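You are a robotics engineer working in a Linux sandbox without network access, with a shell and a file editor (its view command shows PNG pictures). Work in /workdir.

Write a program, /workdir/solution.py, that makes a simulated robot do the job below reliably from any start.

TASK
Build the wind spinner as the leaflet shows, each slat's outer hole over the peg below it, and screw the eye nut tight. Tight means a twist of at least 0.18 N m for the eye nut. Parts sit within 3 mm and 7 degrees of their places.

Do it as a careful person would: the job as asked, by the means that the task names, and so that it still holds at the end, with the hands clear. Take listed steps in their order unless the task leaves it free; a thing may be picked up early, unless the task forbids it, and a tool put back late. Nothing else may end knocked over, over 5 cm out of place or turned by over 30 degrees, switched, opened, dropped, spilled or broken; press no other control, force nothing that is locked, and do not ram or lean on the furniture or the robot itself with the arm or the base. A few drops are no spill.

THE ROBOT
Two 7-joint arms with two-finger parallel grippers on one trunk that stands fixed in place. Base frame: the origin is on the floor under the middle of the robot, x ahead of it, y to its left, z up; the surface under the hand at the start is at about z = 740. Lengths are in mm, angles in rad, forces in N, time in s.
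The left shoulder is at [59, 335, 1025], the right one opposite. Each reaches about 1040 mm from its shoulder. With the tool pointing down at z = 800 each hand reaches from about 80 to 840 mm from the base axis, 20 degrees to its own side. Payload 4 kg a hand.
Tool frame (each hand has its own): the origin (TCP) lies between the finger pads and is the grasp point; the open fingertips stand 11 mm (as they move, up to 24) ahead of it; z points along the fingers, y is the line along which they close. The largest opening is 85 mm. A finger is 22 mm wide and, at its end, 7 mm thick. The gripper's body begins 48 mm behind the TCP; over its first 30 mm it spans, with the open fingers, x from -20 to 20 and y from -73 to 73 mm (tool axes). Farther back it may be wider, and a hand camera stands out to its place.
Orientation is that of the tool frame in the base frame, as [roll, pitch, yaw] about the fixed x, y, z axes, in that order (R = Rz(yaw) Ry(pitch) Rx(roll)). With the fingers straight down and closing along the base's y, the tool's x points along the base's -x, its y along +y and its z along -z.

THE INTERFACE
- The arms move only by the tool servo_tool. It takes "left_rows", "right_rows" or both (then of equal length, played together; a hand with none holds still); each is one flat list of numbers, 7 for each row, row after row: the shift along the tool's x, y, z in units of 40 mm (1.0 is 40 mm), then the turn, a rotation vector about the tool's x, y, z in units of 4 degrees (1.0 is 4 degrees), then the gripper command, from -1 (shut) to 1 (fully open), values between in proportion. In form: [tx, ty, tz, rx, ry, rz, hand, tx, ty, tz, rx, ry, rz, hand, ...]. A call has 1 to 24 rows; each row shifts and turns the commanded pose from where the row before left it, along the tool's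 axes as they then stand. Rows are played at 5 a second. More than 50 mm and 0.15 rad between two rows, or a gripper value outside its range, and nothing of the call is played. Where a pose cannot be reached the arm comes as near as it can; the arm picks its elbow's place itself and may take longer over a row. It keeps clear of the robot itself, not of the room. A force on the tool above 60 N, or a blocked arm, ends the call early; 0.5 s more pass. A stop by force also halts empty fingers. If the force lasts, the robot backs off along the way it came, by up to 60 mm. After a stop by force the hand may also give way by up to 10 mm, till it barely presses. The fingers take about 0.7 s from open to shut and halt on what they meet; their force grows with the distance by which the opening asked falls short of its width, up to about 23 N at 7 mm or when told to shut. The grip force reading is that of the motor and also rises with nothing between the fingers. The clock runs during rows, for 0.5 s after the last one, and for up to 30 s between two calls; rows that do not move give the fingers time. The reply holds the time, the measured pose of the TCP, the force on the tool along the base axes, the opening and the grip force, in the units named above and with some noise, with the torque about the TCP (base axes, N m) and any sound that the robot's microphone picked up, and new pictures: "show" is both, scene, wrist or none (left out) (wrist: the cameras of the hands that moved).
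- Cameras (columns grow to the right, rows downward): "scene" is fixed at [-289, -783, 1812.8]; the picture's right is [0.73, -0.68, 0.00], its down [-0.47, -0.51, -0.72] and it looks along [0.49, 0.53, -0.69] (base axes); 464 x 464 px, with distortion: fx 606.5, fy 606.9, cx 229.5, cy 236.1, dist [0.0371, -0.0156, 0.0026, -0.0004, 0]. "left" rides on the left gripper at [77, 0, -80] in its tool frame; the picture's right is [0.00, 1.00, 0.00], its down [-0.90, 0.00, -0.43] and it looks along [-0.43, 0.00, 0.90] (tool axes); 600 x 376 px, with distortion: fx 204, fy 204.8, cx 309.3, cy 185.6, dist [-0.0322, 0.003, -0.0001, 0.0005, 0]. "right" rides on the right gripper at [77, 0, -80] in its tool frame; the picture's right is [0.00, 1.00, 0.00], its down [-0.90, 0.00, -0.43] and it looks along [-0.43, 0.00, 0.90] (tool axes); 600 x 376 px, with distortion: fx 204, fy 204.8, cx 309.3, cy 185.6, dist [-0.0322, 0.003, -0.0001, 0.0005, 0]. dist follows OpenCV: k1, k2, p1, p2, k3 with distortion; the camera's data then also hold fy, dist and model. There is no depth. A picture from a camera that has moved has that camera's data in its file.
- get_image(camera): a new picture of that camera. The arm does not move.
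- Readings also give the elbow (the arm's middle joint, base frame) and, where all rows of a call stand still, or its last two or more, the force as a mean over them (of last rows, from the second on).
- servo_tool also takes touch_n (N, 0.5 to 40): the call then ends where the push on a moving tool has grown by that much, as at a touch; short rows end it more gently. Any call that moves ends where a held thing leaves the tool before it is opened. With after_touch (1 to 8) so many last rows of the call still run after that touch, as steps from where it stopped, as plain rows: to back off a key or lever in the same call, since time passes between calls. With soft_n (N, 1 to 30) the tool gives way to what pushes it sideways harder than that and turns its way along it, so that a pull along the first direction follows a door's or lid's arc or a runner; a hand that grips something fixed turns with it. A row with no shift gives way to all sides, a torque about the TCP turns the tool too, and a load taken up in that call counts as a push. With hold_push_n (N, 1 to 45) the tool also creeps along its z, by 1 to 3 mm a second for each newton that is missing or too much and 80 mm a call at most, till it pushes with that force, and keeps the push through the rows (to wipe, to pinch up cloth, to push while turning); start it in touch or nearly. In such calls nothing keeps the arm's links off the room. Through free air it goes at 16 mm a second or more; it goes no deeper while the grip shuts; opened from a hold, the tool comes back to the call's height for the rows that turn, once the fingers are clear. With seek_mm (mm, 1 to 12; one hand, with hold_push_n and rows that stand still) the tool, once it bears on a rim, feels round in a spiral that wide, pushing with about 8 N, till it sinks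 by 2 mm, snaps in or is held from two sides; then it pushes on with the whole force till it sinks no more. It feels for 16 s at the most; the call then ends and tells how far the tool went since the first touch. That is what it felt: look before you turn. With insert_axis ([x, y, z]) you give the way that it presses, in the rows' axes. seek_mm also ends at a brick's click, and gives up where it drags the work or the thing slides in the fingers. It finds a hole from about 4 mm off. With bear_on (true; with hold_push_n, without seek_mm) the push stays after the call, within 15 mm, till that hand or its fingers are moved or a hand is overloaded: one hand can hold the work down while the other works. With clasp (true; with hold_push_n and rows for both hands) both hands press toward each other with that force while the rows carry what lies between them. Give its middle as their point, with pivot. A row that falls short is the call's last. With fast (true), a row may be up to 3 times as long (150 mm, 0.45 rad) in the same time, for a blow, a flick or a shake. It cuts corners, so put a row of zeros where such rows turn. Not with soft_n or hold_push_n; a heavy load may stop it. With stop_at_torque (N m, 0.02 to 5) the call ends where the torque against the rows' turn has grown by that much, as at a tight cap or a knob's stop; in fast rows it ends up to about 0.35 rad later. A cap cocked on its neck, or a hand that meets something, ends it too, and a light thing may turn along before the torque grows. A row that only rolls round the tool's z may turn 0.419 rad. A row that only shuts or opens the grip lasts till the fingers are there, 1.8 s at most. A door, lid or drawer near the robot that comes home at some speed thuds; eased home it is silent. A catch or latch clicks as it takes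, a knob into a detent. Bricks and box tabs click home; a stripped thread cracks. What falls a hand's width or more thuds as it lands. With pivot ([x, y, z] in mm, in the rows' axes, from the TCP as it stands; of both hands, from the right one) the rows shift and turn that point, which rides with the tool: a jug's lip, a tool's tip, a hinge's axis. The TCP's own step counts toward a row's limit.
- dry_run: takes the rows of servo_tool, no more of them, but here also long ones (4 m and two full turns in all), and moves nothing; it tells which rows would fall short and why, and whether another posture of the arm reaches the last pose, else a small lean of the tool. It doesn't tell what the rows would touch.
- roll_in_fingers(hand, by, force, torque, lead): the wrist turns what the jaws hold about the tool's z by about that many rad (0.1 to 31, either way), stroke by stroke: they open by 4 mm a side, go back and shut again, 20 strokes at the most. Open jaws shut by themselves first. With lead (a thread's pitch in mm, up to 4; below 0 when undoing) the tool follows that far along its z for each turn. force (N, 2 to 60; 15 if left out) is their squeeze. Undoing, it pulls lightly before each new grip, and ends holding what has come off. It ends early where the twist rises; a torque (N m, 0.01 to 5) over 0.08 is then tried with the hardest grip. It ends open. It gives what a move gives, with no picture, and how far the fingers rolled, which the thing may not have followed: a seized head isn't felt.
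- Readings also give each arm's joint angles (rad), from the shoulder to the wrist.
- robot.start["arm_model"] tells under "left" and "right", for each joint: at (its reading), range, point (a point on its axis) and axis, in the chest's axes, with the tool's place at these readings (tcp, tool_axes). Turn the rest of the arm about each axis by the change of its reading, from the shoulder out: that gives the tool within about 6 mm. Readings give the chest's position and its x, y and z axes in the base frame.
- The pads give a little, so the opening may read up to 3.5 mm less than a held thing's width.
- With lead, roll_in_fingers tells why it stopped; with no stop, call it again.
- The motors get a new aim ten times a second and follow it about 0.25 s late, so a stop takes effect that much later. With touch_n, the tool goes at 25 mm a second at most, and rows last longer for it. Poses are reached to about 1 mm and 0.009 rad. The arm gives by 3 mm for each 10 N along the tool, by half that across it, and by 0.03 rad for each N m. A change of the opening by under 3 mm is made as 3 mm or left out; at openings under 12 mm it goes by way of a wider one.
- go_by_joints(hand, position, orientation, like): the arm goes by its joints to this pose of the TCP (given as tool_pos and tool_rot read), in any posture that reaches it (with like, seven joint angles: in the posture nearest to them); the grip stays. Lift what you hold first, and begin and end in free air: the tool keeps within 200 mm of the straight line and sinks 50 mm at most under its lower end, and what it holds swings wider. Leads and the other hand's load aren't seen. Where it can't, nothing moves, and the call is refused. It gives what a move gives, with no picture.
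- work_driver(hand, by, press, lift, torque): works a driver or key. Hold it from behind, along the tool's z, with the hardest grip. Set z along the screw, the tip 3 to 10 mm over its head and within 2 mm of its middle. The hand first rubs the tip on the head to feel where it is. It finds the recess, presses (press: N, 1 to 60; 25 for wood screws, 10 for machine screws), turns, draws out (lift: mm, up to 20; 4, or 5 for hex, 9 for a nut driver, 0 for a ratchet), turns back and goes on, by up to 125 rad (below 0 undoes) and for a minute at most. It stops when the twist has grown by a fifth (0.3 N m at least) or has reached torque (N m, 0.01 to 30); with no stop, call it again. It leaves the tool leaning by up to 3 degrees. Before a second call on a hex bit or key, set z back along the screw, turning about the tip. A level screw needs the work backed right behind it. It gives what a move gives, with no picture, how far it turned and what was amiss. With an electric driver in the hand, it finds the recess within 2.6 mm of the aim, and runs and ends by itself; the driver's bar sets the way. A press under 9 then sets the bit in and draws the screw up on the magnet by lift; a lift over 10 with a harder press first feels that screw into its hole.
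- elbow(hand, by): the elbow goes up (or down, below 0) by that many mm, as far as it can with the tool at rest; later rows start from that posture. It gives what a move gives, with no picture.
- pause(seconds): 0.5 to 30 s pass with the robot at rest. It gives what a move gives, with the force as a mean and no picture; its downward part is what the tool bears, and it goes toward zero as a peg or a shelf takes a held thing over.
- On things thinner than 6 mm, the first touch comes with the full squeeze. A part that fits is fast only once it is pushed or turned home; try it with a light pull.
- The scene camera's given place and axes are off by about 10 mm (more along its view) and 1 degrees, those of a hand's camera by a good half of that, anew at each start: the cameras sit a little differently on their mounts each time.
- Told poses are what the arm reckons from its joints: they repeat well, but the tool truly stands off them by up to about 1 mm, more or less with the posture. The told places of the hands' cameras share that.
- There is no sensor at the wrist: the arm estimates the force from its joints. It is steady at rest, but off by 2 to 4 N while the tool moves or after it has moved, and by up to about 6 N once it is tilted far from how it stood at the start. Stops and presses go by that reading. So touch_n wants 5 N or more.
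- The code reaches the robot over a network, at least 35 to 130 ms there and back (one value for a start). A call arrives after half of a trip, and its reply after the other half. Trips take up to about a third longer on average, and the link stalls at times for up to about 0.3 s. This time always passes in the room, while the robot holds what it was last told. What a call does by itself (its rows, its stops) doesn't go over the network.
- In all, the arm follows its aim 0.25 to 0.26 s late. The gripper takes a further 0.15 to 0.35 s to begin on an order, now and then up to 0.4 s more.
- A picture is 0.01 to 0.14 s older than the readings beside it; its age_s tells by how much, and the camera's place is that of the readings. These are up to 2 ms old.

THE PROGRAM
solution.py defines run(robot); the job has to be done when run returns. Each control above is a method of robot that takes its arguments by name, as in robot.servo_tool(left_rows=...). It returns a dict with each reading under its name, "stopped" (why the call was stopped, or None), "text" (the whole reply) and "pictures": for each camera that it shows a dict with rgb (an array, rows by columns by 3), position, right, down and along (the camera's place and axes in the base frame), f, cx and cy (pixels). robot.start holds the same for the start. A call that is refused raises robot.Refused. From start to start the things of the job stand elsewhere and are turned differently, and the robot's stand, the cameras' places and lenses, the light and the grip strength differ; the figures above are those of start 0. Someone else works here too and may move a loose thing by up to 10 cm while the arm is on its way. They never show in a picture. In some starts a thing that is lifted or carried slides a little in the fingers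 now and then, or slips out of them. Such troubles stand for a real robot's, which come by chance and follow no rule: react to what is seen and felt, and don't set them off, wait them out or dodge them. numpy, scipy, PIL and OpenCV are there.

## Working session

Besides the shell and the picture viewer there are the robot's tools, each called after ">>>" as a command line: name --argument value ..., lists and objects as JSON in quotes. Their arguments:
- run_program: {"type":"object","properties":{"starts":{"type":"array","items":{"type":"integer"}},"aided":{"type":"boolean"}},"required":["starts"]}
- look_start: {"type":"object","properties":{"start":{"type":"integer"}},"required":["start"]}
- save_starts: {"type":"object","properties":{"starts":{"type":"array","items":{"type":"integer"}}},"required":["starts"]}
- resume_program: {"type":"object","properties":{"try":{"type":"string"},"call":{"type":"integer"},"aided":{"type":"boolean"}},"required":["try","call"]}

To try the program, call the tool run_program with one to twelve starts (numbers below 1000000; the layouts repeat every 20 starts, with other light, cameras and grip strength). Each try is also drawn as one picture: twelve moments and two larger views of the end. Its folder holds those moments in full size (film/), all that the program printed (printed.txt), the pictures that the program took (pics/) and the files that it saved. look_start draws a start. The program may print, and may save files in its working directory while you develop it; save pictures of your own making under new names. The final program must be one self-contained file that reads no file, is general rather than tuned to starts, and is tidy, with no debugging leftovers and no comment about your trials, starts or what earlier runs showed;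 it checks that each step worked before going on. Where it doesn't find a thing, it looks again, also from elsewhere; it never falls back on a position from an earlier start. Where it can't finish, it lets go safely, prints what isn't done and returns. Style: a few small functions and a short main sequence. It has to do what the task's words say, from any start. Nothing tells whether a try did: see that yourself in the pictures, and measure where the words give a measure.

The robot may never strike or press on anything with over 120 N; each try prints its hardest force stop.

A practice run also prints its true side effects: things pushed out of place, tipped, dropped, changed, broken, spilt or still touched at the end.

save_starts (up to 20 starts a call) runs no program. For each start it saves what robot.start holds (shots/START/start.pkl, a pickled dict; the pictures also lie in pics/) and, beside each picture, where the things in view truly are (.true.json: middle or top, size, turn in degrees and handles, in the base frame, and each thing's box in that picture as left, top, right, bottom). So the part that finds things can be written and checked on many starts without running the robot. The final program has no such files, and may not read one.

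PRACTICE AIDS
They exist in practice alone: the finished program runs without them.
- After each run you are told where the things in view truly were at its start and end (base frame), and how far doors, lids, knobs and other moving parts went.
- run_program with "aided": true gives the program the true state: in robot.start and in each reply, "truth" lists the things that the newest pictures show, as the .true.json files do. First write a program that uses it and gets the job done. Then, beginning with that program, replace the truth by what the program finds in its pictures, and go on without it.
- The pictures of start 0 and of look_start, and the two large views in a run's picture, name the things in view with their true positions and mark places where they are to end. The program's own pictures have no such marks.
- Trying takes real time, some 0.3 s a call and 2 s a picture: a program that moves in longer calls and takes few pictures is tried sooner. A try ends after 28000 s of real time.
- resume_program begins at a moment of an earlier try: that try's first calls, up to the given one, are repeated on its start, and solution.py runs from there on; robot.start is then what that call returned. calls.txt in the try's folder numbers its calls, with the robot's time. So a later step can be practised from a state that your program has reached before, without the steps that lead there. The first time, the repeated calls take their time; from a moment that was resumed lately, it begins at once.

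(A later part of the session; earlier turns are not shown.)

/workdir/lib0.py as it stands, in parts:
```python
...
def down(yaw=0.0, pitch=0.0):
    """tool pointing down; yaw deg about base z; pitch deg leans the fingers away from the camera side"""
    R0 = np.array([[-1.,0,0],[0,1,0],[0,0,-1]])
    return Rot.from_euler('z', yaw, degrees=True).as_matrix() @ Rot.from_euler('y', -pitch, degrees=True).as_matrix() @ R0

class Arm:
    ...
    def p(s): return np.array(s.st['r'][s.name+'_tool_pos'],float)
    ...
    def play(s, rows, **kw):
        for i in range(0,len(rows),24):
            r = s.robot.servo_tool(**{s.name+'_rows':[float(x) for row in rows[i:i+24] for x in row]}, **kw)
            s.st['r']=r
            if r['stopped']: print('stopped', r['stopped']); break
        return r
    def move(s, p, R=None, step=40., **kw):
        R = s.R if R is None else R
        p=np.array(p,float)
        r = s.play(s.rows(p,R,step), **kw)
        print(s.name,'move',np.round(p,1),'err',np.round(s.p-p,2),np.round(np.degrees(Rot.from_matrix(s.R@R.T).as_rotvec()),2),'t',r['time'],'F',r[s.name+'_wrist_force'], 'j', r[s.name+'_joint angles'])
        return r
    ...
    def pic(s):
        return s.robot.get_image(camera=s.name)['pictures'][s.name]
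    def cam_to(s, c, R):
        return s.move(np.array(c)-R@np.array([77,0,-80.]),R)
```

View /workdir/my/leaf2.png

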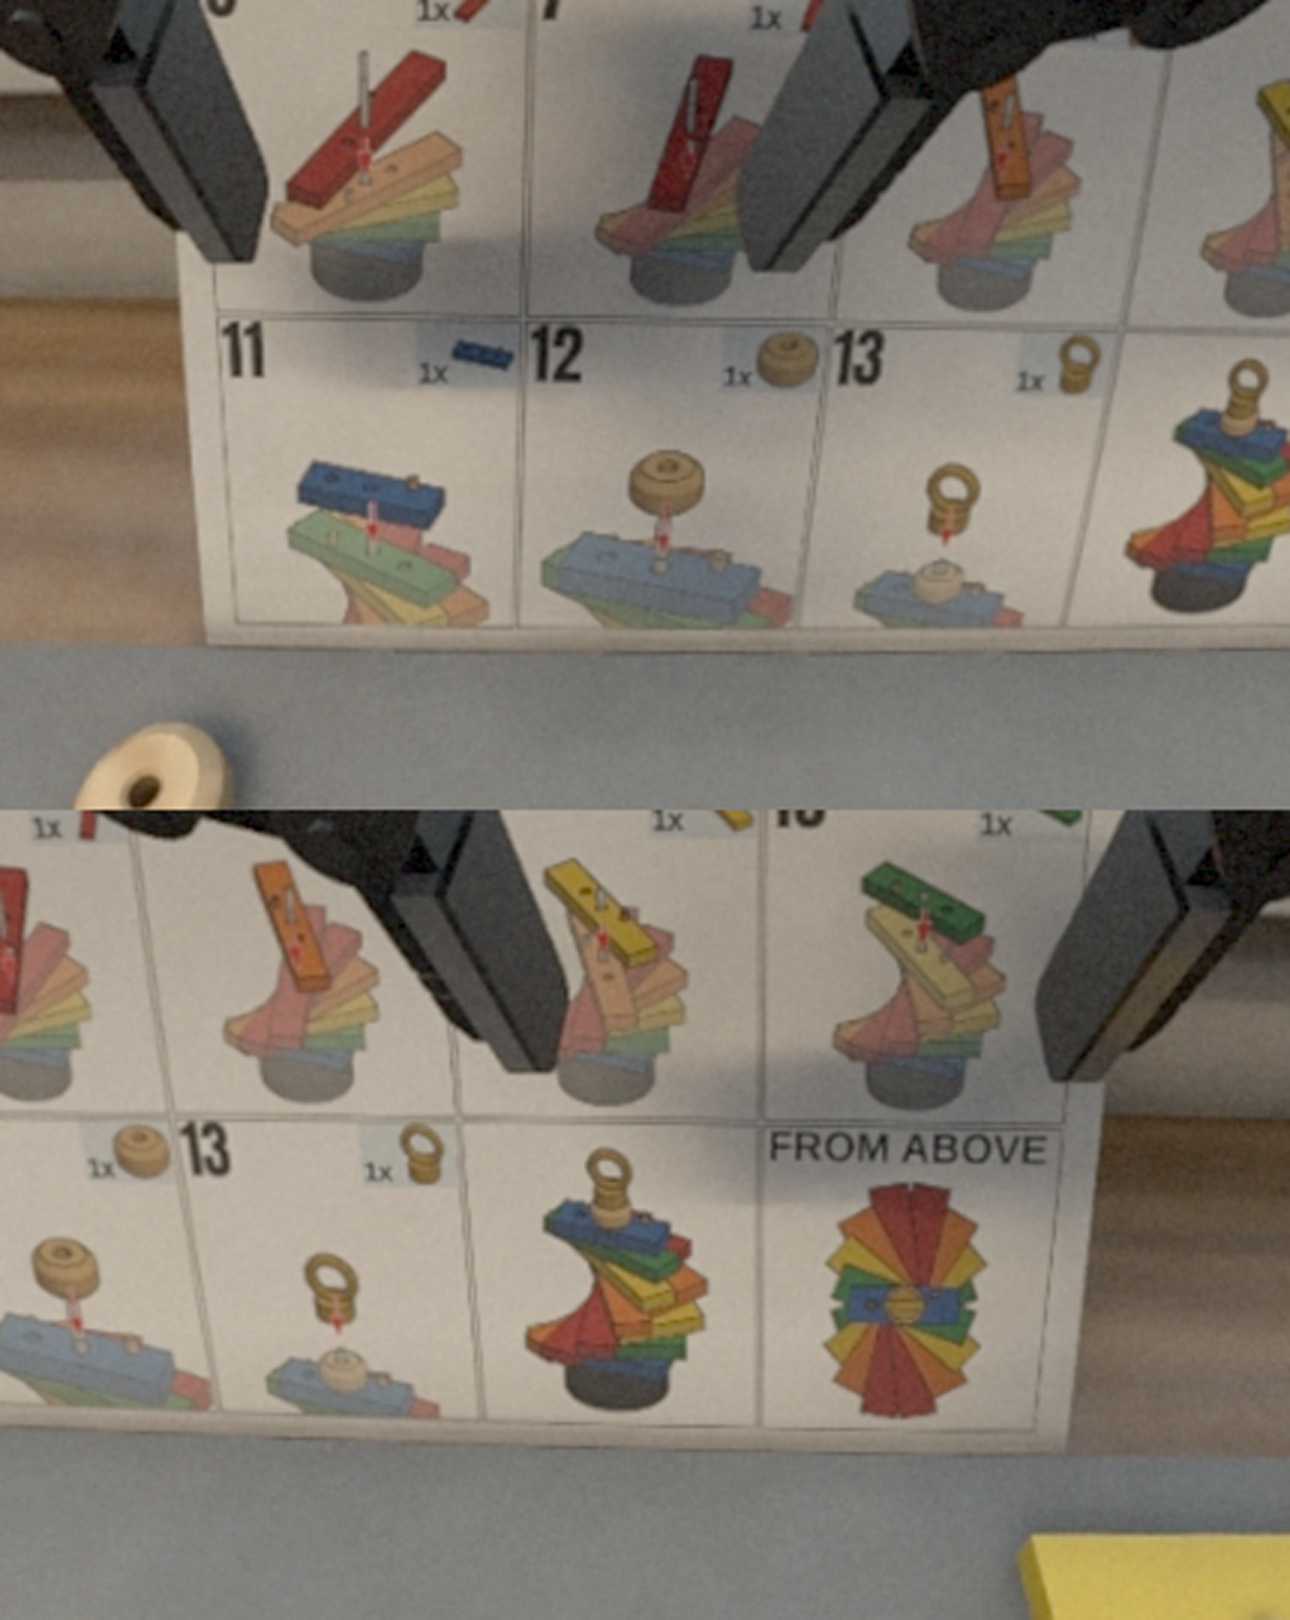

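View /workdir/runs/003_start0/film.png

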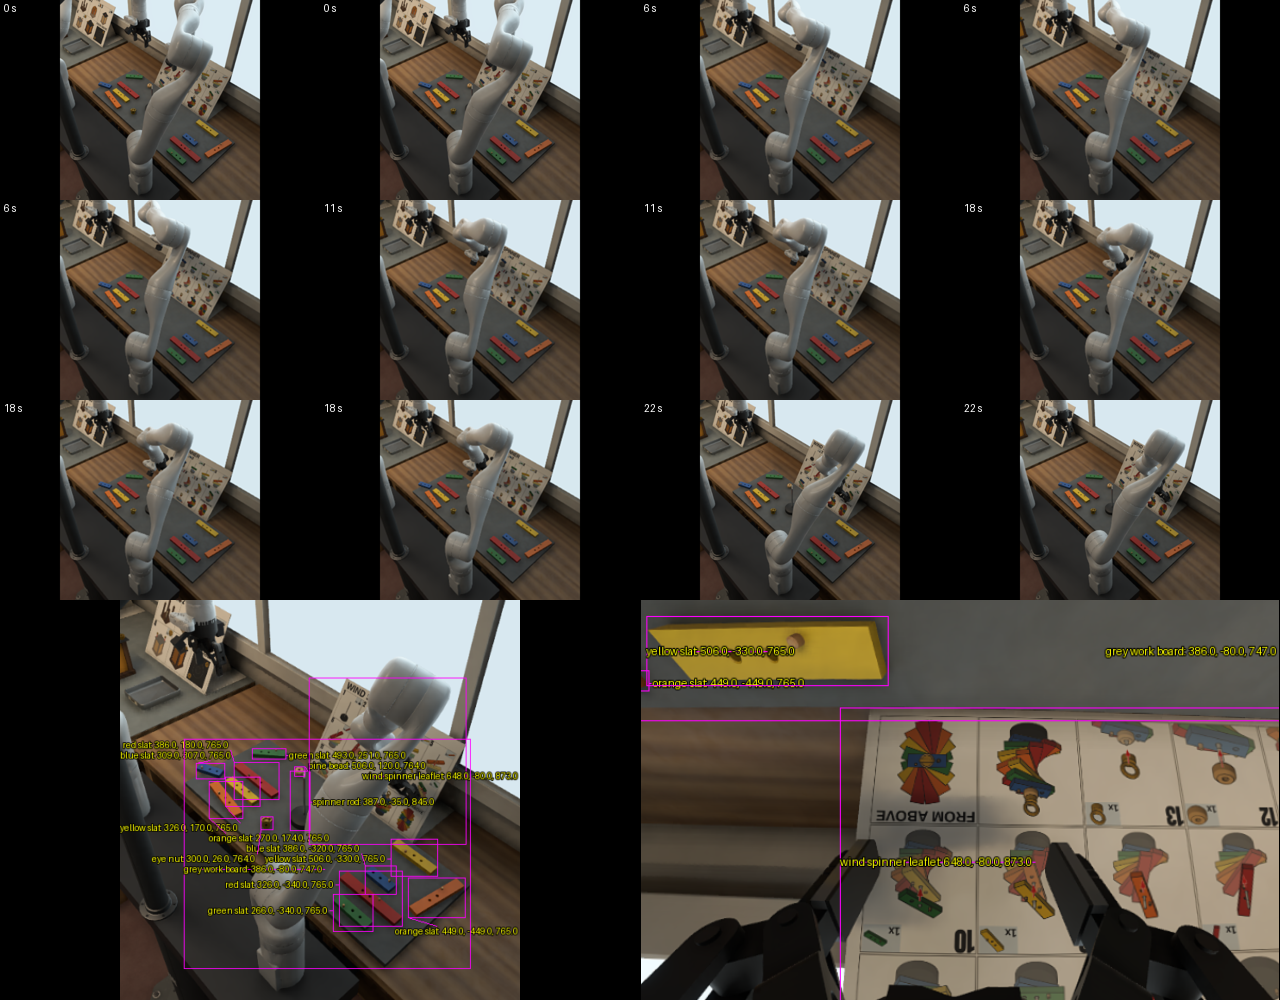

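```bash
cd /workdir; cat lib0.py > solution.py; cat >> solution.py <<'E'

def lookat(a, tgt, dist, yaw, pitch, off=0):
    R=down(yaw,pitch)
    ang=np.radians(25.5-off)
    al=R@np.array([-np.sin(ang),0,np.cos(ang)])
    a.cam_to(np.array(tgt)-al*dist,R)
    return a.pic()

def run(robot):
    st={'r':robot.start}
    L=Arm(robot,'left',st); Rr=Arm(robot,'right',st)
    L.move([400,380,1050],down())
    pics=[]
    # slat
    pics.append(lookat(Rr,[386,-320,770],160,0,-15))
    pics.append(lookat(Rr,[386,-320,770],125,0,0))
    pics.append(lookat(Rr,[386,-320,770],140,0,20))
    Rr.move([386,-250,1000],down())
    # rod top
    pics.append(lookat(Rr,[387,-35,925],130,45,0))
    pics.append(lookat(Rr,[387,-35,925],110,90,30,off=15))
    pics.append(lookat(Rr,[387,-35,775],160,90,25))
    Rr.move([386,-250,1000],down(45))
    Rr.move([300,0,1000],down(45))
    # nut
    pics.append(lookat(Rr,[300,26,765],130,45,0,off=10))
    Rr.move([300,0,1000],down(45))
    Rr.move([400,-300,1050],down(0))
    L.move([280,100,1000],down(-40))
    pics.append(lookat(L,[300,26,765],130,-40,0,off=10))
    pics.append(lookat(L,[300,26,765],130,-90,10,off=10))
    pics.append(lookat(L,[300,26,765],130,-130,10,off=10))
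    L.move([300,100,1000],down(-40))
    L.move([480,150,1000],down(-40))
    pics.append(lookat(L,[506,120,765],130,-40,0,off=10))
    pickle.dump(pics,open('close.pkl','wb'))
E
```

```text
(no output)
```

>>> run_program --starts '[0]'

```text
start 0: the program ran to its end; ended at 43 s after 31 calls; force stops 0; side effects: none; picture: runs/004_start0/film.png
truly, at the start (base frame, mm): spinner rod middle [387.0, -35.0, 845.0], turned 86.0 degrees; blue slat middle [309.0, 307.0, 765.0], turned 113.0 degrees; green slat middle [266.0, -340.0, 765.0], turned 90.0 degrees; yellow slat middle [326.0, 170.0, 765.0], turned -90.0 degrees; orange slat middle [449.0, -449.0, 765.0], turned -10.0 degrees; red slat middle [386.0, 180.0, 765.0], turned 90.0 degrees; red slat middle [326.0, -340.0, 765.0], turned -90.0 degrees; orange slat middle [270.0, 174.0, 765.0], turned 81.0 degrees; yellow slat middle [506.0, -330.0, 765.0], turned 90.0 degrees; green slat middle [493.0, 251.0, 765.0], turned -48.0 degrees; blue slat middle [386.0, -320.0, 765.0], turned -90.0 degrees; pine bead middle [506.0, 120.0, 764.0], turned -90.0 degrees; eye nut middle [300.0, 26.0, 764.0], turned 140.0 degrees; wind spinner leaflet middle [648.0, -80.0, 873.0], turned -90.0 degrees; grey work board middle [386.0, -80.0, 747.0], turned -90.0 degrees
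truly, at the end (base frame, mm): spinner rod middle [387.0, -35.0, 845.0], turned 86.0 degrees; blue slat middle [309.0, 307.0, 765.0], turned 113.0 degrees; green slat middle [266.0, -340.0, 765.0], turned 90.0 degrees; yellow slat middle [326.0, 170.0, 765.0], turned -90.0 degrees; orange slat middle [449.0, -449.0, 765.0], turned -10.0 degrees; red slat middle [386.0, 180.0, 765.0], turned 90.0 degrees; red slat middle [326.0, -340.0, 765.0], turned -90.0 degrees; orange slat middle [270.0, 174.0, 765.0], turned 81.0 degrees; yellow slat middle [506.0, -330.0, 765.0], turned 90.0 degrees; green slat middle [493.0, 251.0, 765.0], turned -48.0 degrees; blue slat middle [386.0, -320.0, 765.0], turned -90.0 degrees; pine bead middle [506.0, 120.0, 764.0], turned -90.0 degrees; eye nut middle [300.0, 26.0, 764.0], turned 140.0 degrees; wind spinner leaflet middle [648.0, -80.0, 873.0], turned -90.0 degrees; grey work board middle [386.0, -80.0, 747.0], turned -90.0 degrees
0.71, 0.623, -1.04, 2.527, 1.782, 0.588, 1.295]
right move [ 386. -250. 1000.] err [-0.6 -0.7 -0.9] [-0.21 -0.29  0.09] t 10.6 F [-2.5, 1.8, -0.3] j [-0.805, 0.555, -1.555, 1.868, 0.583, 1.312, 2.229]
right move [401.9 -20.1 962.3] err [-0.07  1.03  1.46] [0.06 0.23 0.01] t 12.6 F [-1.9, -0.6, 2.2] j [0.037, 0.826, -1.346, 1.545, 0.806, 1.424, 2.492]
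right move [3.870e+02 2.000e-01 9.779e+02] err [ 0.2  -0.74  0.44] [ 0.2  -0.28 -0.  ] t 14.8 F [-3.2, 0.7, 0.7] j [-0.335, 1.134, -1.848, 1.894, 1.114, 1.147, 3.06]
right move [387.  -54.9 836.8] err [-0.3   0.26  0.29] [ 0.1  -0.03  0.2 ] t 17.0 F [-4.9, 0.1, 1.9] j [-0.396, 1.293, -1.602, 2.098, 1.372, 1.025, 3.004]
right move [ 386. -250. 1000.] err [-0.6  1.2  0.8] [-0.1   0.06 -0.1 ] t 19.1 F [-2.1, 2.0, -0.8] j [-0.735, 0.82, -1.799, 1.857, 0.792, 1.539, 2.724]
right move [ 300.    0. 1000.] err [ 0.3  0.5 -0.8] [-0.23  0.1  -0.1 ] t 21.2 F [-1.4, 1.1, 0.8] j [0.119, 0.71, -1.447, 1.648, 0.71, 1.436, 2.281]
right move [329.9  55.9 810.3] err [0.42 0.12 0.23] [-0.23  0.1  -0.1 ] t 22.8 F [-2.6, -0.4, 2.1] j [0.335, 1.023, -1.14, 1.712, 1.03, 1.134, 2.124]
right move [ 300.    0. 1000.] err [-0.4 -0.8 -0.2] [ 0.3  -0.27  0.01] t 24.5 F [1.2, -0.2, -1.0] j [0.106, 0.703, -1.456, 1.662, 0.712, 1.422, 2.279]
right move [ 400. -300. 1050.] err [ 0.2 -0.7 -0.7] [ 0.61  0.23 -0.09] t 26.7 F [-2.0, 3.0, -0.8] j [-0.955, 0.642, -1.721, 1.724, 0.625, 1.532, 2.313]
left move [ 280.  100. 1000.] err [ 0.2 -0.1  0.7] [-0.08  0.22  0.09] t 29.1 F [0.0, 0.3, 0.7] j [-0.297, 0.375, -1.428, 1.902, 0.394, 1.211, 2.573]
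left move [332.4  -1.2 810.3] err [ 0.03 -0.24  0.43] [0.03 0.35 0.09] t 30.9 F [0.2, 0.0, 0.4] j [0.307, 0.824, -0.906, 1.862, 0.829, 0.892, 2.213]
left move [300.   -7.8 816.9] err [-0.1   1.06  0.48] [ 0.09 -0.48 -0.02] t 32.9 F [1.0, 0.3, -0.4] j [0.154, 0.853, -1.119, 2.056, 1.086, 0.768, 2.815]
left move [2.783e+02 1.000e-01 8.169e+02] err [ 4.3  -1.24 -0.42] [-0.35 -0.14  8.15] t 35.5 F [0.7, -0.8, 1.0] j [0.255, 1.822, -2.182, 2.035, 1.564, 2.047, 3.06]
left move [ 300.  100. 1000.] err [-0.2 -0.7  0.7] [ 0.23 -0.04  0.32] t 38.5 F [0.1, -0.3, -0.9] j [-0.12, 1.014, -1.981, 1.866, 0.911, 1.745, 1.911]
left move [ 480.  150. 1000.] err [ 0.2 -1.5 -0.9] [ 0.17  0.23 -0.03] t 40.8 F [0.8, 0.9, 0.9] j [-0.283, 1.052, -1.761, 1.485, 1.058, 1.784, 2.534]
left move [538.4  92.8 810.3] err [ 0.73 -0.54  0.43] [-0.07  0.06 -0.03] t 43.3 F [0.6, 0.2, 0.9] j [-0.138, 1.354, -1.524, 1.468, 1.349, 1.546, 2.517]
```

```bash
cd /workdir; ls runs/004_start0; python3 -c "
import cv2,pickle,numpy as np
ps=pickle.load(open('runs/004_start0/close.pkl','rb'))
g=lambda im:(255*(im/255.)**0.7).astype(np.uint8)
ims=[g(p['rgb'][30:290,180:440,::-1]) for p in ps]
ims.append(ims[0]*0)
M=np.vstack([np.hstack(ims[i*4:i*4+4]) for i in range(3)])
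cv2.imwrite('my/close.png',cv2.resize(M,None,fx=1.9,fy=1.9,interpolation=cv2.INTER_CUBIC))
"
```

```text
calls.txt
close.pkl
film
film.png
pics
printed.txt
solution.py
```

View /workdir/my/close.png

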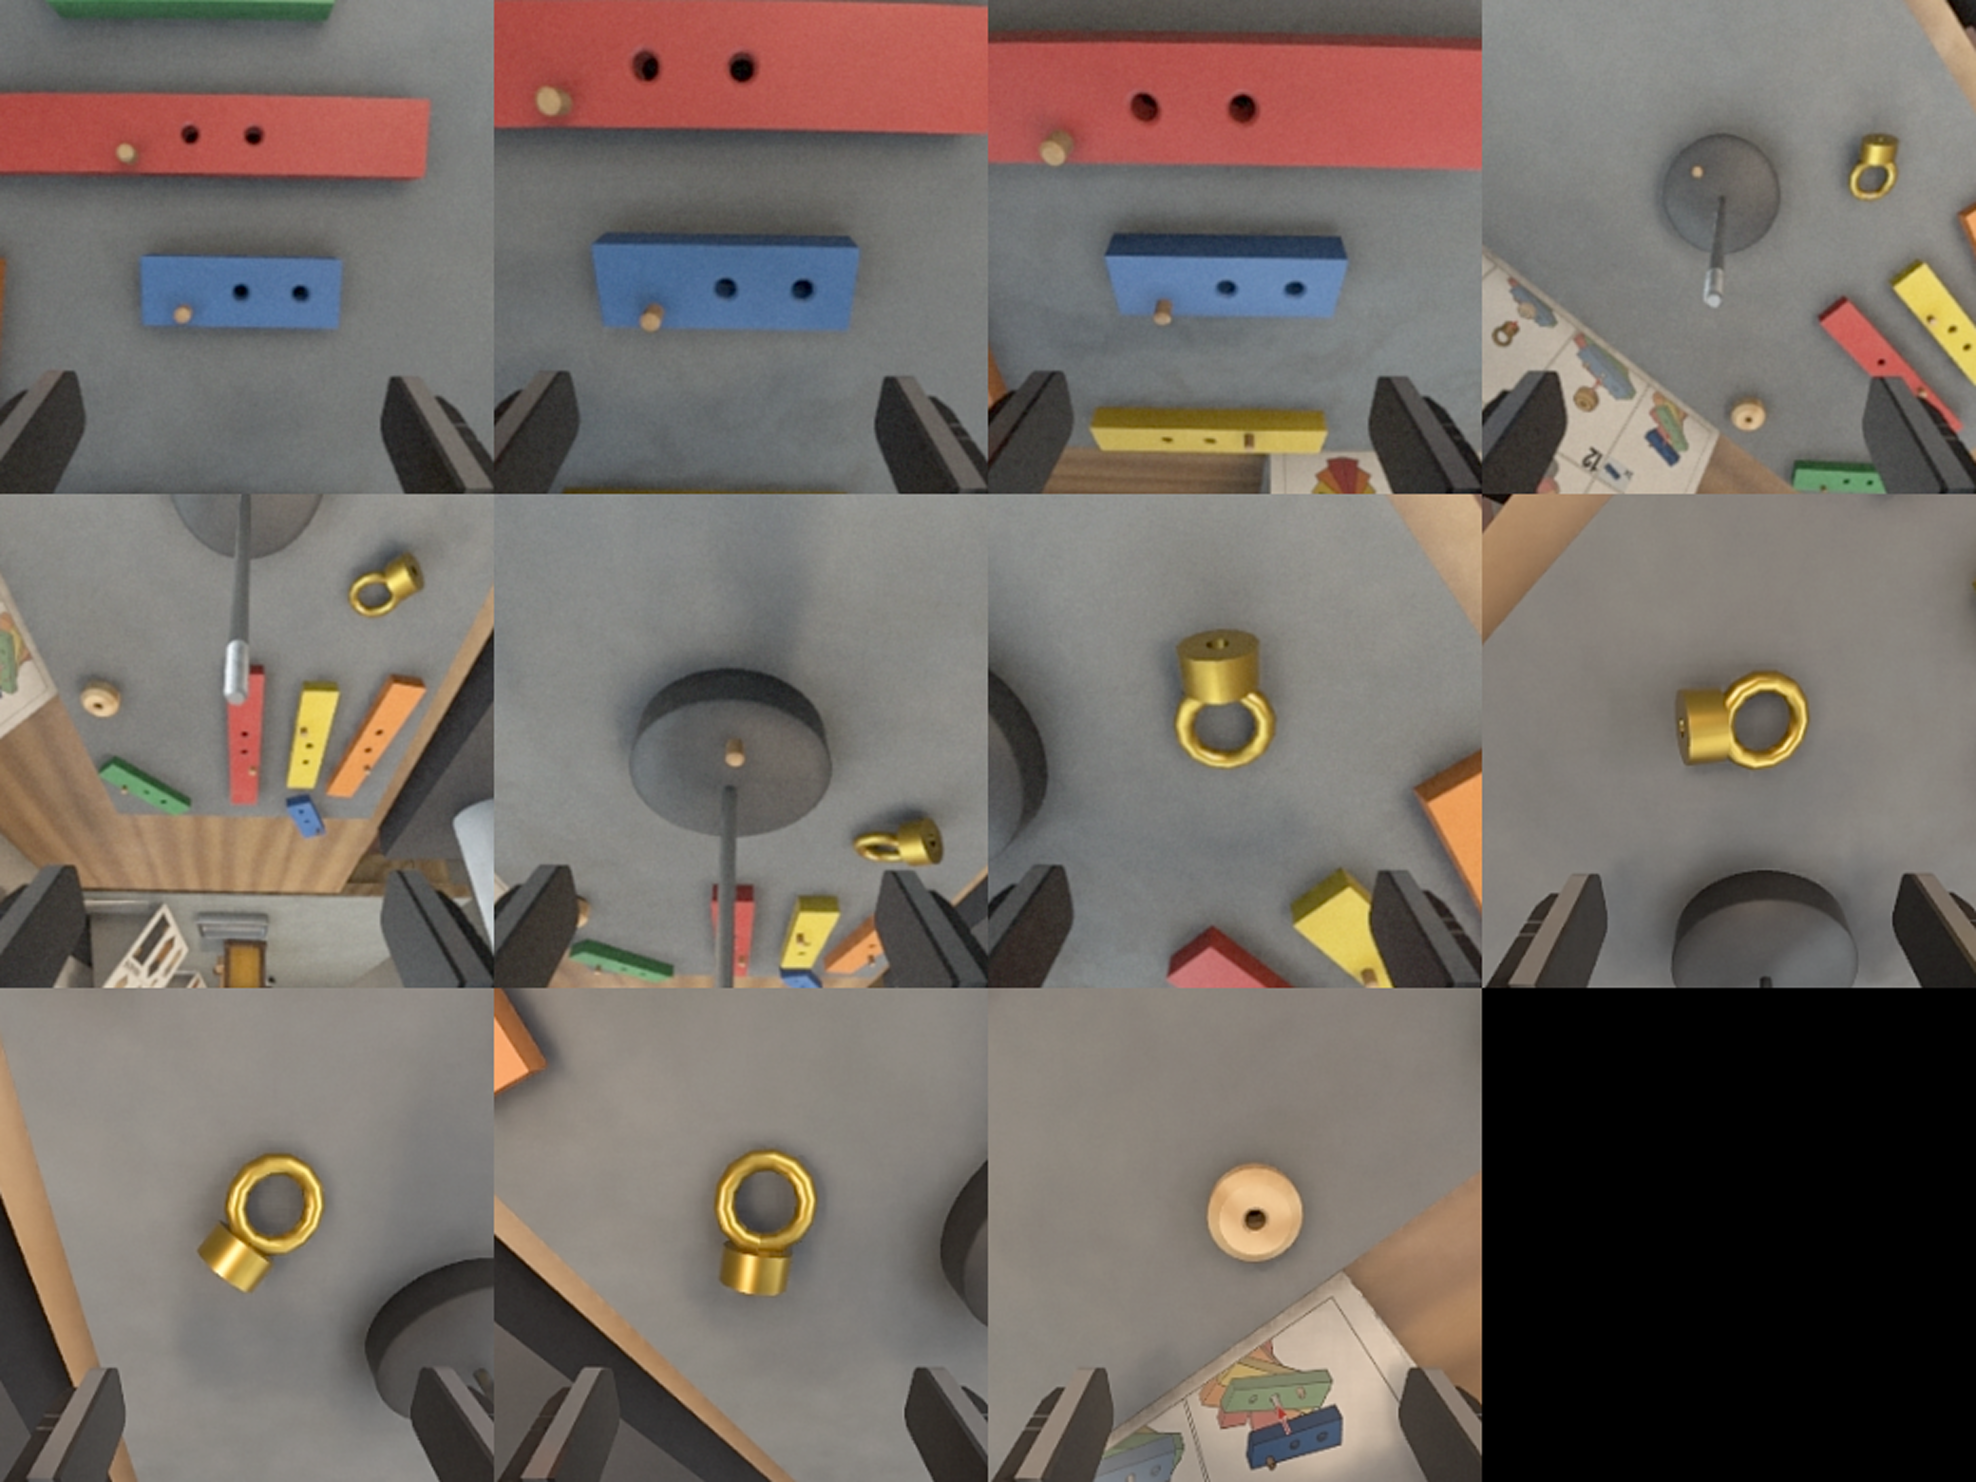

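```bash
cd /workdir; cat lib0.py > solution.py; cat >> solution.py <<'E'

def lookat(a, tgt, dist, yaw, pitch, off=0, roll=0):
    R=down(yaw,pitch)@Rot.from_euler('x',roll,degrees=True).as_matrix()
    ang=np.radians(25.5-off)
    al=R@np.array([-np.sin(ang),0,np.cos(ang)])
    tp=np.array(tgt)-al*dist-R@np.array([77,0,-80.])
    a.move(tp,R)
    r=a.robot.pause(seconds=0.5); a.st['r']=r
    print('   after pause',np.round(a.p-tp,2))
    p=a.pic(); p['tool']=(a.p,a.R); p['hand']=a.name
    return p

def run(robot):
    st={'r':robot.start}
    L=Arm(robot,'left',st); Rr=Arm(robot,'right',st)
    def show(tag):
        r=st['r']; print(tag,r['time'],r['right_tool_pos'],r['right_tool_rot'],r['right_wrist_force'],r['right_moment'])
    Rr.move([400,-300,950],down())
    for i in range(3):
        st['r']=robot.pause(seconds=0.5); show('pause')
    for i in range(3):
        Rr.play([[0,0,0,0,0,0,1]]); show('zero')
    for i in range(5):
        Rr.play([[0.3/40,0,0,0,0,0,1]]); show('x.3')
    for i in range(4):
        Rr.play([[0,1/40,0,0,0,0,1]]); show('y1')
    for i in range(4):
        Rr.play([[0,-1/40,0,0,0,0,1]]); show('y-1')
    for i in range(3):
        Rr.play([[0,0,10/40,0,0,0,1]]); show('z10')
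    for i in range(3):
        Rr.play([[0,0,-10/40,0,0,0,1]]+[[0,0,0,0,0,0,1]]*2); show('z-10')
    print(st['r']['text'])
    pics=[]
    for a,s,tg in ((Rr,-1,[380,-340,768]),(L,1,[350,200,768])):
        for dist,yaw,pitch,roll in ((300,0,-15,0),(200,0,15,0),(200,45,-20,20),(170,90,0,0),(220,135,-25,-20),(200,180,10,0),(160,225,-25,0),(200,150,-10,25),(200,70,10,-25),(260,0,-20,0)):
            pics.append(lookat(a,tg,dist,s*yaw,pitch,roll=roll))
        a.move([400,s*350,1050],down())
    pickle.dump(pics,open('cal.pkl','wb'))
E
```

```text
(no output)
```

>>> run_program --starts '[0]'

```text
start 0: the program ran to its end; ended at 96 s after 88 calls; force stops 0; side effects: none; picture: runs/005_start0/film.png
truly, at the start (base frame, mm): spinner rod middle [387.0, -35.0, 845.0], turned 86.0 degrees; blue slat middle [309.0, 307.0, 765.0], turned 113.0 degrees; green slat middle [266.0, -340.0, 765.0], turned 90.0 degrees; yellow slat middle [326.0, 170.0, 765.0], turned -90.0 degrees; orange slat middle [449.0, -449.0, 765.0], turned -10.0 degrees; red slat middle [386.0, 180.0, 765.0], turned 90.0 degrees; red slat middle [326.0, -340.0, 765.0], turned -90.0 degrees; orange slat middle [270.0, 174.0, 765.0], turned 81.0 degrees; yellow slat middle [506.0, -330.0, 765.0], turned 90.0 degrees; green slat middle [493.0, 251.0, 765.0], turned -48.0 degrees; blue slat middle [386.0, -320.0, 765.0], turned -90.0 degrees; pine bead middle [506.0, 120.0, 764.0], turned -90.0 degrees; eye nut middle [300.0, 26.0, 764.0], turned 140.0 degrees; wind spinner leaflet middle [648.0, -80.0, 873.0], turned -90.0 degrees; grey work board middle [386.0, -80.0, 747.0], turned -90.0 degrees
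truly, at the end (base frame, mm): spinner rod middle [387.0, -35.0, 845.0], turned 86.0 degrees; blue slat middle [309.0, 307.0, 765.0], turned 113.0 degrees; green slat middle [266.0, -340.0, 765.0], turned 90.0 degrees; yellow slat middle [326.0, 170.0, 765.0], turned -90.0 degrees; orange slat middle [449.0, -449.0, 765.0], turned -10.0 degrees; red slat middle [386.0, 180.0, 765.0], turned 90.0 degrees; red slat middle [326.0, -340.0, 765.0], turned -90.0 degrees; orange slat middle [270.0, 174.0, 765.0], turned 81.0 degrees; yellow slat middle [506.0, -330.0, 765.0], turned 90.0 degrees; green slat middle [493.0, 251.0, 765.0], turned -48.0 degrees; blue slat middle [386.0, -320.0, 765.0], turned -90.0 degrees; pine bead middle [506.0, 120.0, 764.0], turned -90.0 degrees; eye nut middle [300.0, 26.0, 764.0], turned 140.0 degrees; grey work board middle [386.0, -80.0, 747.0], turned -90.0 degrees; wind spinner leaflet middle [648.0, -80.0, 873.0], turned -90.0 degrees
25.33] [  49.08  -10.46 -128.83] t 51.2 F [-2.4, 0.3, -2.0] j [-0.574, 0.963, -1.499, 2.532, 1.508, 1.344, -2.44]
   after pause [ 31.59   8.94 -25.43]
right move [ 400.1 -340.   925.3] err [0.23 0.7  0.61] [0.02 0.23 0.08] t 57.0 F [-3.4, 0.5, -0.1] j [0.066, 0.471, 0.129, 1.723, -0.038, 1.302, -3.065]
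   after pause [0.13 0.4  0.51]
right move [ 400. -350. 1050.] err [ 0.2 -0.4  0.2] [0.21 0.11 0.21] t 59.5 F [-1.3, 1.7, -0.7] j [0.131, 0.087, 0.218, 1.756, -0.023, 1.302, -3.046]
left move [349.  200.  965.8] err [-0.2  -0.5   0.13] [-0.03 -0.1   0.04] t 61.0 F [0.1, -0.6, 1.5] j [-0.215, 0.391, -0.747, 1.803, 0.14, 1.279, 2.562]
   after pause [-0.2  -0.8   0.23]
left move [315.2 200.  862.7] err [ 0.31  0.5  -0.14] [ 0.09  0.1  -0.07] t 64.0 F [1.5, -0.3, -0.8] j [0.276, 0.195, -0.407, 2.471, 0.716, 0.367, 1.82]
   after pause [0.71 0.3  0.16]
left move [342.5 241.1 859.9] err [-0.29  0.4  -0.07] [-0.29  0.03 -0.15] t 67.4 F [0.4, 0.0, -0.3] j [-0.864, 0.538, -0.874, 2.318, -0.194, 0.483, 2.531]
   after pause [-0.29  0.3  -0.07]
left move [350.  203.8 841.4] err [0.4  0.29 0.46] [0.29 0.03 0.27] t 70.7 F [0.1, 1.2, 1.4] j [0.534, 0.365, 0.157, 2.22, -0.098, 0.565, 1.262]
   after pause [0.1  0.39 0.26]
left move [356.7 250.6 876.5] err [-0.33  0.08 -0.36] [-0.35  0.05 -0.05] t 73.7 F [0.4, -0.1, -0.7] j [-0.265, 0.367, 0.033, 2.295, -0.82, 0.805, 1.838]
   after pause [-0.33 -0.02 -0.66]
left move [376.4 200.  865.4] err [0.68 0.5  0.29] [ 0.2  -0.03  0.19] t 77.4 F [-0.3, -0.1, 0.4] j [0.869, 0.527, 0.752, 1.979, -0.452, 0.995, 0.131]
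   after pause [0.68 0.4  0.59]
left move [325.5 175.5 822.9] err [-0.25 -0.65 -0.75] [-0.11 -0.    0.17] t 81.3 F [0.3, 1.2, 0.2] j [1.686, 0.681, 1.04, 2.337, -0.34, 0.426, -1.243]
   after pause [-0.35 -0.45 -0.75]
left move [322.8 166.6 859.3] err [-0.42  0.16  0.6 ] [ 0.08 -0.01 -0.07] t 84.9 F [0.4, -0.3, -0.5] j [1.676, 0.478, 0.876, 2.321, 0.229, 0.501, -0.574]
   after pause [-0.42  0.26  0.5 ]
left move [381.4 162.2 856.1] err [ 0.36  0.72 -0.03] [-0.4   0.16 -0.01] t 89.2 F [-1.4, 1.3, 1.1] j [0.593, 0.696, 0.093, 1.628, 0.024, 1.278, 1.361]
   after pause [ 0.26  0.52 -0.13]
left move [370.1 200.  925.3] err [ 0.03 -1.5  -0.29] [ 0.09 -0.   -0.12] t 93.1 F [1.1, -0.8, 0.5] j [0.098, 0.476, -0.297, 1.747, 0.009, 1.264, 2.756]
   after pause [ 0.03 -1.4  -0.19]
left move [ 400.  350. 1050.] err [-0.1 -0.2  0.8] [ 0.09 -0.   -0.21] t 96.3 F [-0.2, -0.1, 0.6] j [-0.812, 0.162, -0.866, 1.73, 0.129, 1.311, 3.063]
```

```bash
cd /workdir; head -75 runs/005_start0/printed.txt | cut -c1-210
```

```text
right move [ 400. -300.  950.] err [-0.3 -0.3 -1.1] [0.09 0.   0.03] t 1.6 F [-3.1, 2.2, 0.4] j [-0.81, 0.454, -1.216, 1.953, 0.485, 1.073, 2.525]
pause 2.6 [399.6, -300.3, 949.4] [-3.142, 0.0, -3.141] [-2.7, 2.1, 0.3] [-0.35, -0.43, -0.02]
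pause 3.7 [399.6, -300.2, 949.4] [-3.142, 0.0, -3.141] [-2.7, 2.1, 0.3] [-0.36, -0.46, -0.02]
pause 4.7 [399.6, -300.2, 949.4] [-3.142, 0.0, -3.141] [-2.7, 2.0, 0.3] [-0.34, -0.46, -0.01]
zero 5.5 [399.6, -300.2, 949.4] [-3.142, 0.0, -3.141] [-2.7, 2.1, 0.3] [-0.37, -0.47, -0.03]
zero 6.2 [399.6, -300.2, 949.4] [-3.142, 0.0, -3.141] [-2.7, 2.1, 0.4] [-0.35, -0.44, -0.01]
zero 7.0 [399.6, -300.2, 949.4] [-3.142, 0.0, -3.141] [-2.7, 2.1, 0.3] [-0.36, -0.48, -0.03]
x.3 7.7 [399.6, -300.2, 949.4] [-3.142, 0.0, -3.141] [-2.7, 2.1, 0.3] [-0.38, -0.47, -0.03]
x.3 8.4 [399.6, -300.2, 949.4] [-3.142, 0.0, -3.141] [-2.7, 2.1, 0.3] [-0.36, -0.46, -0.02]
x.3 9.2 [399.6, -300.2, 949.4] [-3.142, 0.0, -3.141] [-2.7, 2.1, 0.3] [-0.36, -0.47, -0.04]
x.3 9.9 [398.0, -300.0, 949.3] [-3.142, 0.0, -3.141] [-2.1, 2.4, -0.2] [-0.41, -0.39, -0.02]
x.3 10.7 [398.1, -300.0, 949.4] [-3.142, 0.0, -3.141] [-2.2, 2.4, -0.2] [-0.39, -0.4, -0.01]
y1 11.4 [398.0, -298.6, 949.6] [-3.142, 0.0, -3.141] [-2.3, 1.0, -0.1] [-0.21, -0.44, -0.01]
y1 12.2 [398.1, -298.7, 949.7] [-3.142, 0.0, -3.141] [-2.3, 1.0, 0.0] [-0.2, -0.45, -0.01]
y1 12.9 [398.1, -297.2, 949.3] [-3.142, 0.0, -3.141] [-2.0, 0.6, 0.1] [-0.15, -0.39, 0.04]
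y1 13.7 [398.0, -295.6, 949.4] [-3.142, 0.0, -3.141] [-2.1, 0.6, -1.1] [-0.2, -0.45, 0.03]
y-1 14.4 [398.0, -297.3, 949.5] [-3.142, 0.0, -3.141] [-2.7, 1.6, -1.3] [-0.33, -0.53, 0.03]
y-1 15.1 [398.9, -298.0, 949.7] [-3.142, 0.0, -3.141] [-3.3, 2.0, -1.3] [-0.41, -0.55, 0.04]
y-1 15.9 [398.2, -298.6, 949.6] [-3.142, 0.0, -3.141] [-3.1, 1.7, -0.6] [-0.39, -0.57, 0.08]
y-1 16.6 [398.4, -300.2, 949.7] [-3.142, 0.0, -3.141] [-3.7, 2.1, -0.2] [-0.47, -0.63, 0.02]
z10 17.4 [397.7, -300.3, 939.7] [-3.142, 0.0, -3.141] [-2.1, -0.5, 2.2] [0.08, -0.36, 0.06]
z10 18.1 [397.7, -299.6, 929.4] [-3.142, 0.0, -3.141] [-2.7, -0.6, 2.4] [0.09, -0.46, 0.02]
z10 18.9 [397.7, -299.6, 919.6] [-3.142, 0.0, -3.141] [-1.9, -0.4, 0.3] [0.02, -0.39, -0.03]
z-10 20.0 [397.8, -299.7, 929.5] [-3.142, 0.0, -3.141] [-2.5, 0.4, -1.0] [-0.17, -0.38, -0.09]
z-10 21.1 [398.0, -299.4, 940.0] [-3.142, 0.002, -3.141] [-2.2, -0.2, -1.8] [-0.11, -0.4, -0.06]
z-10 22.3 [397.9, -299.7, 949.6] [-3.142, 0.002, -3.141] [0.7, -0.3, -0.4] [-0.09, 0.0, -0.12]
time: 22.3
left_tool_pos: [507.9, 193.4, 1035.0]
left_tool_rot: [-3.142, 0.002, 3.141]
left_wrist_force: [0.4, 0.2, 0.2]
left_mean force: [0.33, 0.2, 0.15]
left_moment: [-0.04, 0.04, -0.03]
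left_opening: 85.2
left_grip_force: 0.0
left_joint angles: [-0.129, 0.478, -0.684, 1.381, 0.3, 1.386, 2.588]
left_elbow: [248.0, 361.0, 1399.8]
right_tool_pos: [397.9, -299.7, 949.6]
right_tool_rot: [-3.142, 0.002, -3.141]
right_wrist_force: [0.7, -0.3, -0.4]
right_mean force: [0.47, -0.25, -0.09]
right_moment: [-0.09, 0.0, -0.12]
right_opening: 85.2
right_grip_force: 0.0
right_joint angles: [-0.813, 0.449, -1.222, 1.958, 0.483, 1.072, 2.524]
right_elbow: [175.0, -464.9, 1407.0]
right joints allow a turn about the tool's z of: [6.109, -1.396]
chest position: [0.0, 0.1, 1025.0]
chest axes: [[1.0, 0.0, 0.0], [0.0, 1.0, 0.0], [0.0, 0.0, 1.0]]
right move [ 379.  -340.   965.8] err [ 0.1   0.3  -0.07] [ 0.2   0.01 -0.03] t 23.4 F [-1.4, 1.7, -0.1] j [-0.792, 0.578, -1.162, 1.77, 0.435, 1.408, 2.637]
   after pause [-0.    0.1  -0.17]
right move [ 345.2 -340.   862.7] err [0.01 0.5  0.16] [ 0.09  0.22 -0.01] t 26.3 F [-2.9, 0.9, -0.7] j [-0.997, 0.354, -1.155, 2.491, 1.007, 0.412, 2.131]
   after pause [0.51 0.1  0.26]
right move [ 421.1 -332.5  859.9] err [-0.3  -0.41 -0.87] [-0.02  0.02  0.17] t 29.7 F [-4.7, 1.5, 0.0] j [-0.464, 0.885, -0.827, 1.581, 0.483, 1.442, 1.922]
   after pause [-0.4  -0.71 -0.57]
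right move [ 380.  -343.8  841.4] err [-0.1   1.11  1.16] [-0.12 -0.32 -0.27] t 32.9 F [-1.8, 1.5, -0.4] j [-0.527, 0.45, -0.632, 2.196, 0.461, 0.62, 1.127]
   after pause [-0.2   0.71  1.06]
right move [ 329.4 -333.3  876.5] err [ 21.42  -4.63 -14.56] [-6.91 12.18 20.18] t 35.6 F [-2.1, 0.2, 0.6] j [-0.768, 0.222, -0.691, 2.532, 0.216, 0.136, 0.977]
   after pause [ 21.82  -4.43 -14.66]
right move [ 406.4 -340.   865.4] err [-0.42  0.4  -0.01] [ 0.09  0.14 -0.13] t 39.2 F [-4.7, -0.7, -1.0] j [-0.188, 0.476, -0.218, 1.93, 0.119, 0.925, -0.098]
   after pause [ 0.08 -0.3  -0.21]
right move [ 355.5 -315.5  822.9] err [-0.35  0.25  0.65] [-0.    0.11 -0.24] t 45.3 F [-2.8, 1.3, 2.2] j [-0.01, 0.497, -0.644, 2.512, 1.449, 0.719, -2.714]
   after pause [-0.25  0.35  0.65]
right move [ 395.3 -380.2  859.3] err [-33.    57.32 -31.4 ] [-24.48 -10.54 -71.12] t 49.1 F [-2.8, -0.6, 0.6] j [-0.59, 0.974, -1.499, 2.531, 1.511, 1.335, -2.553]
   after pause [-33.1   57.22 -31.2 ]
right move [ 331.6 -331.2  856.1] err [ 31.59   8.94 -25.33] [  49.08  -10.46 -128.83] t 51.2 F [-2.4, 0.3, -2.0] j [-0.574, 0.963, -1.499, 2.532, 1.508, 1.344, -2.44]
   after pause [ 31.59   8.94 -25.43]
right move [ 400.1 -340.   925.3] err [0.23 0.7  0.61] [0.02 0.23 0.08] t 57.0 F [-3.4, 0.5, -0.1] j [0.066, 0.471, 0.129, 1.723, -0.038, 1.302, -3.065]
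   after pause [0.13 0.4  0.51]
right move [ 400. -350. 1050.] err [ 0.2 -0.4  0.2] [0.21 0.11 0.21] t 59.5 F [-1.3, 1.7, -0.7] j [0.131, 0.087, 0.218, 1.756, -0.023, 1.302, -3.046]
left move [349.  200.  965.8] err [-0.2  -0.5   0.13] [-0.03 -0.1   0.04] t 61.0 F [0.1, -0.6, 1.5] j [-0.215, 0.391, -0.747, 1.803, 0.14, 1.279, 2.562]
   after pause [-0.2  -0.8   0.23]
left move [315.2 200.  862.7] err [ 0.31  0.5  -0.14] [ 0.09  0.1  -0.07] t 64.0 F [1.5, -0.3, -0.8] j [0.276, 0.195, -0.407, 2.471, 0.716, 0.367, 1.82]
   after pause [0.71 0.3  0.16]
left move [342.5 241.1 859.9] err [-0.29  0.4  -0.07] [-0.29  0.03 -0.15] t 67.4 F [0.4, 0.0, -0.3] j [-0.864, 0.538, -0.874, 2.318, -0.194, 0.483, 2.531]
   after pause [-0.29  0.3  -0.07]
```

```bash
cd /workdir; python3 -c "
import cv2,pickle,numpy as np
ps=pickle.load(open('runs/004_start0/close.pkl','rb'))
a=ps[2]['rgb'][60:210,190:390,::-1]
b=ps[4]['rgb'][60:210,250:450,::-1]
cv2.imwrite('my/z.png',cv2.resize(np.hstack([a,b]),None,fx=4,fy=4,interpolation=cv2.INTER_NEAREST))
im=ps[2]['rgb'].astype(int)
print(im[146:204,270:275].mean(1).round().astype(int).T)
print(im[186:192,350:356,0])
for s in range(0,20,3):
    d=pickle.load(open(f'shots/{s}/start.pkl','rb'))
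    for c in ('left','right'):
        p=d['pictures'][c]; print(s,c,p['f'],p['fy'],p['cx'],p['cy'],p['dist'])
ims=[]
for s in range(20):
    d=pickle.load(open(f'shots/{s}/start.pkl','rb'))
    ims.append(d['pictures']['right' if s%2 else 'left']['rgb'][:260,60:540,::-1])
cv2.imwrite('my/hands.png',np.vstack([np.hstack(ims[i*4:i*4+4]) for i in range(5)]))
"
```

```text
[[ 56  52  48  47  46  45  40  22  15  16  18  18  18  20  21  19  19  17
   26  56  66  65  64  65  66  66  66  66  67  65  66  68  67  65  62  61
   61  57  55  57  61  65  69  75  77  81  80  81  93 116 131 140 142 135
  107  76  68  67]
 [ 56  53  49  47  46  46  42  27  22  27  28  28  27  29  30  30  31  29
   42  79  95  98  96  96  97  98  98  98  99  97  98  99  99  95  92  90
   89  86  82  80  76  68  59  57  58  60  58  59  68  88 101 113 118 115
   96  73  71  73]
 [ 54  50  47  44  43  44  44  35  36  42  44  44  44  47  48  48  49  51
   72 117 140 145 145 145 146 147 147 147 147 146 147 148 146 143 139 135
  134 129 124 120 107  84  59  46  40  41  39  37  45  61  72  83  90  92
   81  68  70  75]]
[[76 76 77 75 72 72]
 [73 75 77 76 75 74]
 [74 73 73 73 75 75]
 [71 71 73 73 75 74]
 [72 71 72 75 75 74]
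 [74 72 71 74 73 75]]
0 left 204.0 204.8 309.3 185.6 [-0.0322  0.003  -0.0001  0.0005  0.    ]
0 right 204.0 204.8 309.3 185.6 [-0.0322  0.003  -0.0001  0.0005  0.    ]
3 left 204.0 204.8 309.3 185.6 [-0.0322  0.003  -0.0001  0.0005  0.    ]
3 right 204.0 204.8 309.3 185.6 [-0.0322  0.003  -0.0001  0.0005  0.    ]
6 left 204.0 204.8 309.3 185.6 [-0.0322  0.003  -0.0001  0.0005  0.    ]
6 right 204.0 204.8 309.3 185.6 [-0.0322  0.003  -0.0001  0.0005  0.    ]
9 left 204.0 204.8 309.3 185.6 [-0.0322  0.003  -0.0001  0.0005  0.    ]
9 right 204.0 204.8 309.3 185.6 [-0.0322  0.003  -0.0001  0.0005  0.    ]
12 left 204.0 204.8 309.3 185.6 [-0.0322  0.003  -0.0001  0.0005  0.    ]
12 right 204.0 204.8 309.3 185.6 [-0.0322  0.003  -0.0001  0.0005  0.    ]
15 left 204.0 204.8 309.3 185.6 [-0.0322  0.003  -0.0001  0.0005  0.    ]
15 right 204.0 204.8 309.3 185.6 [-0.0322  0.003  -0.0001  0.0005  0.    ]
18 left 204.0 204.8 309.3 185.6 [-0.0322  0.003  -0.0001  0.0005  0.    ]
18 right 204.0 204.8 309.3 185.6 [-0.0322  0.003  -0.0001  0.0005  0.    ]
```

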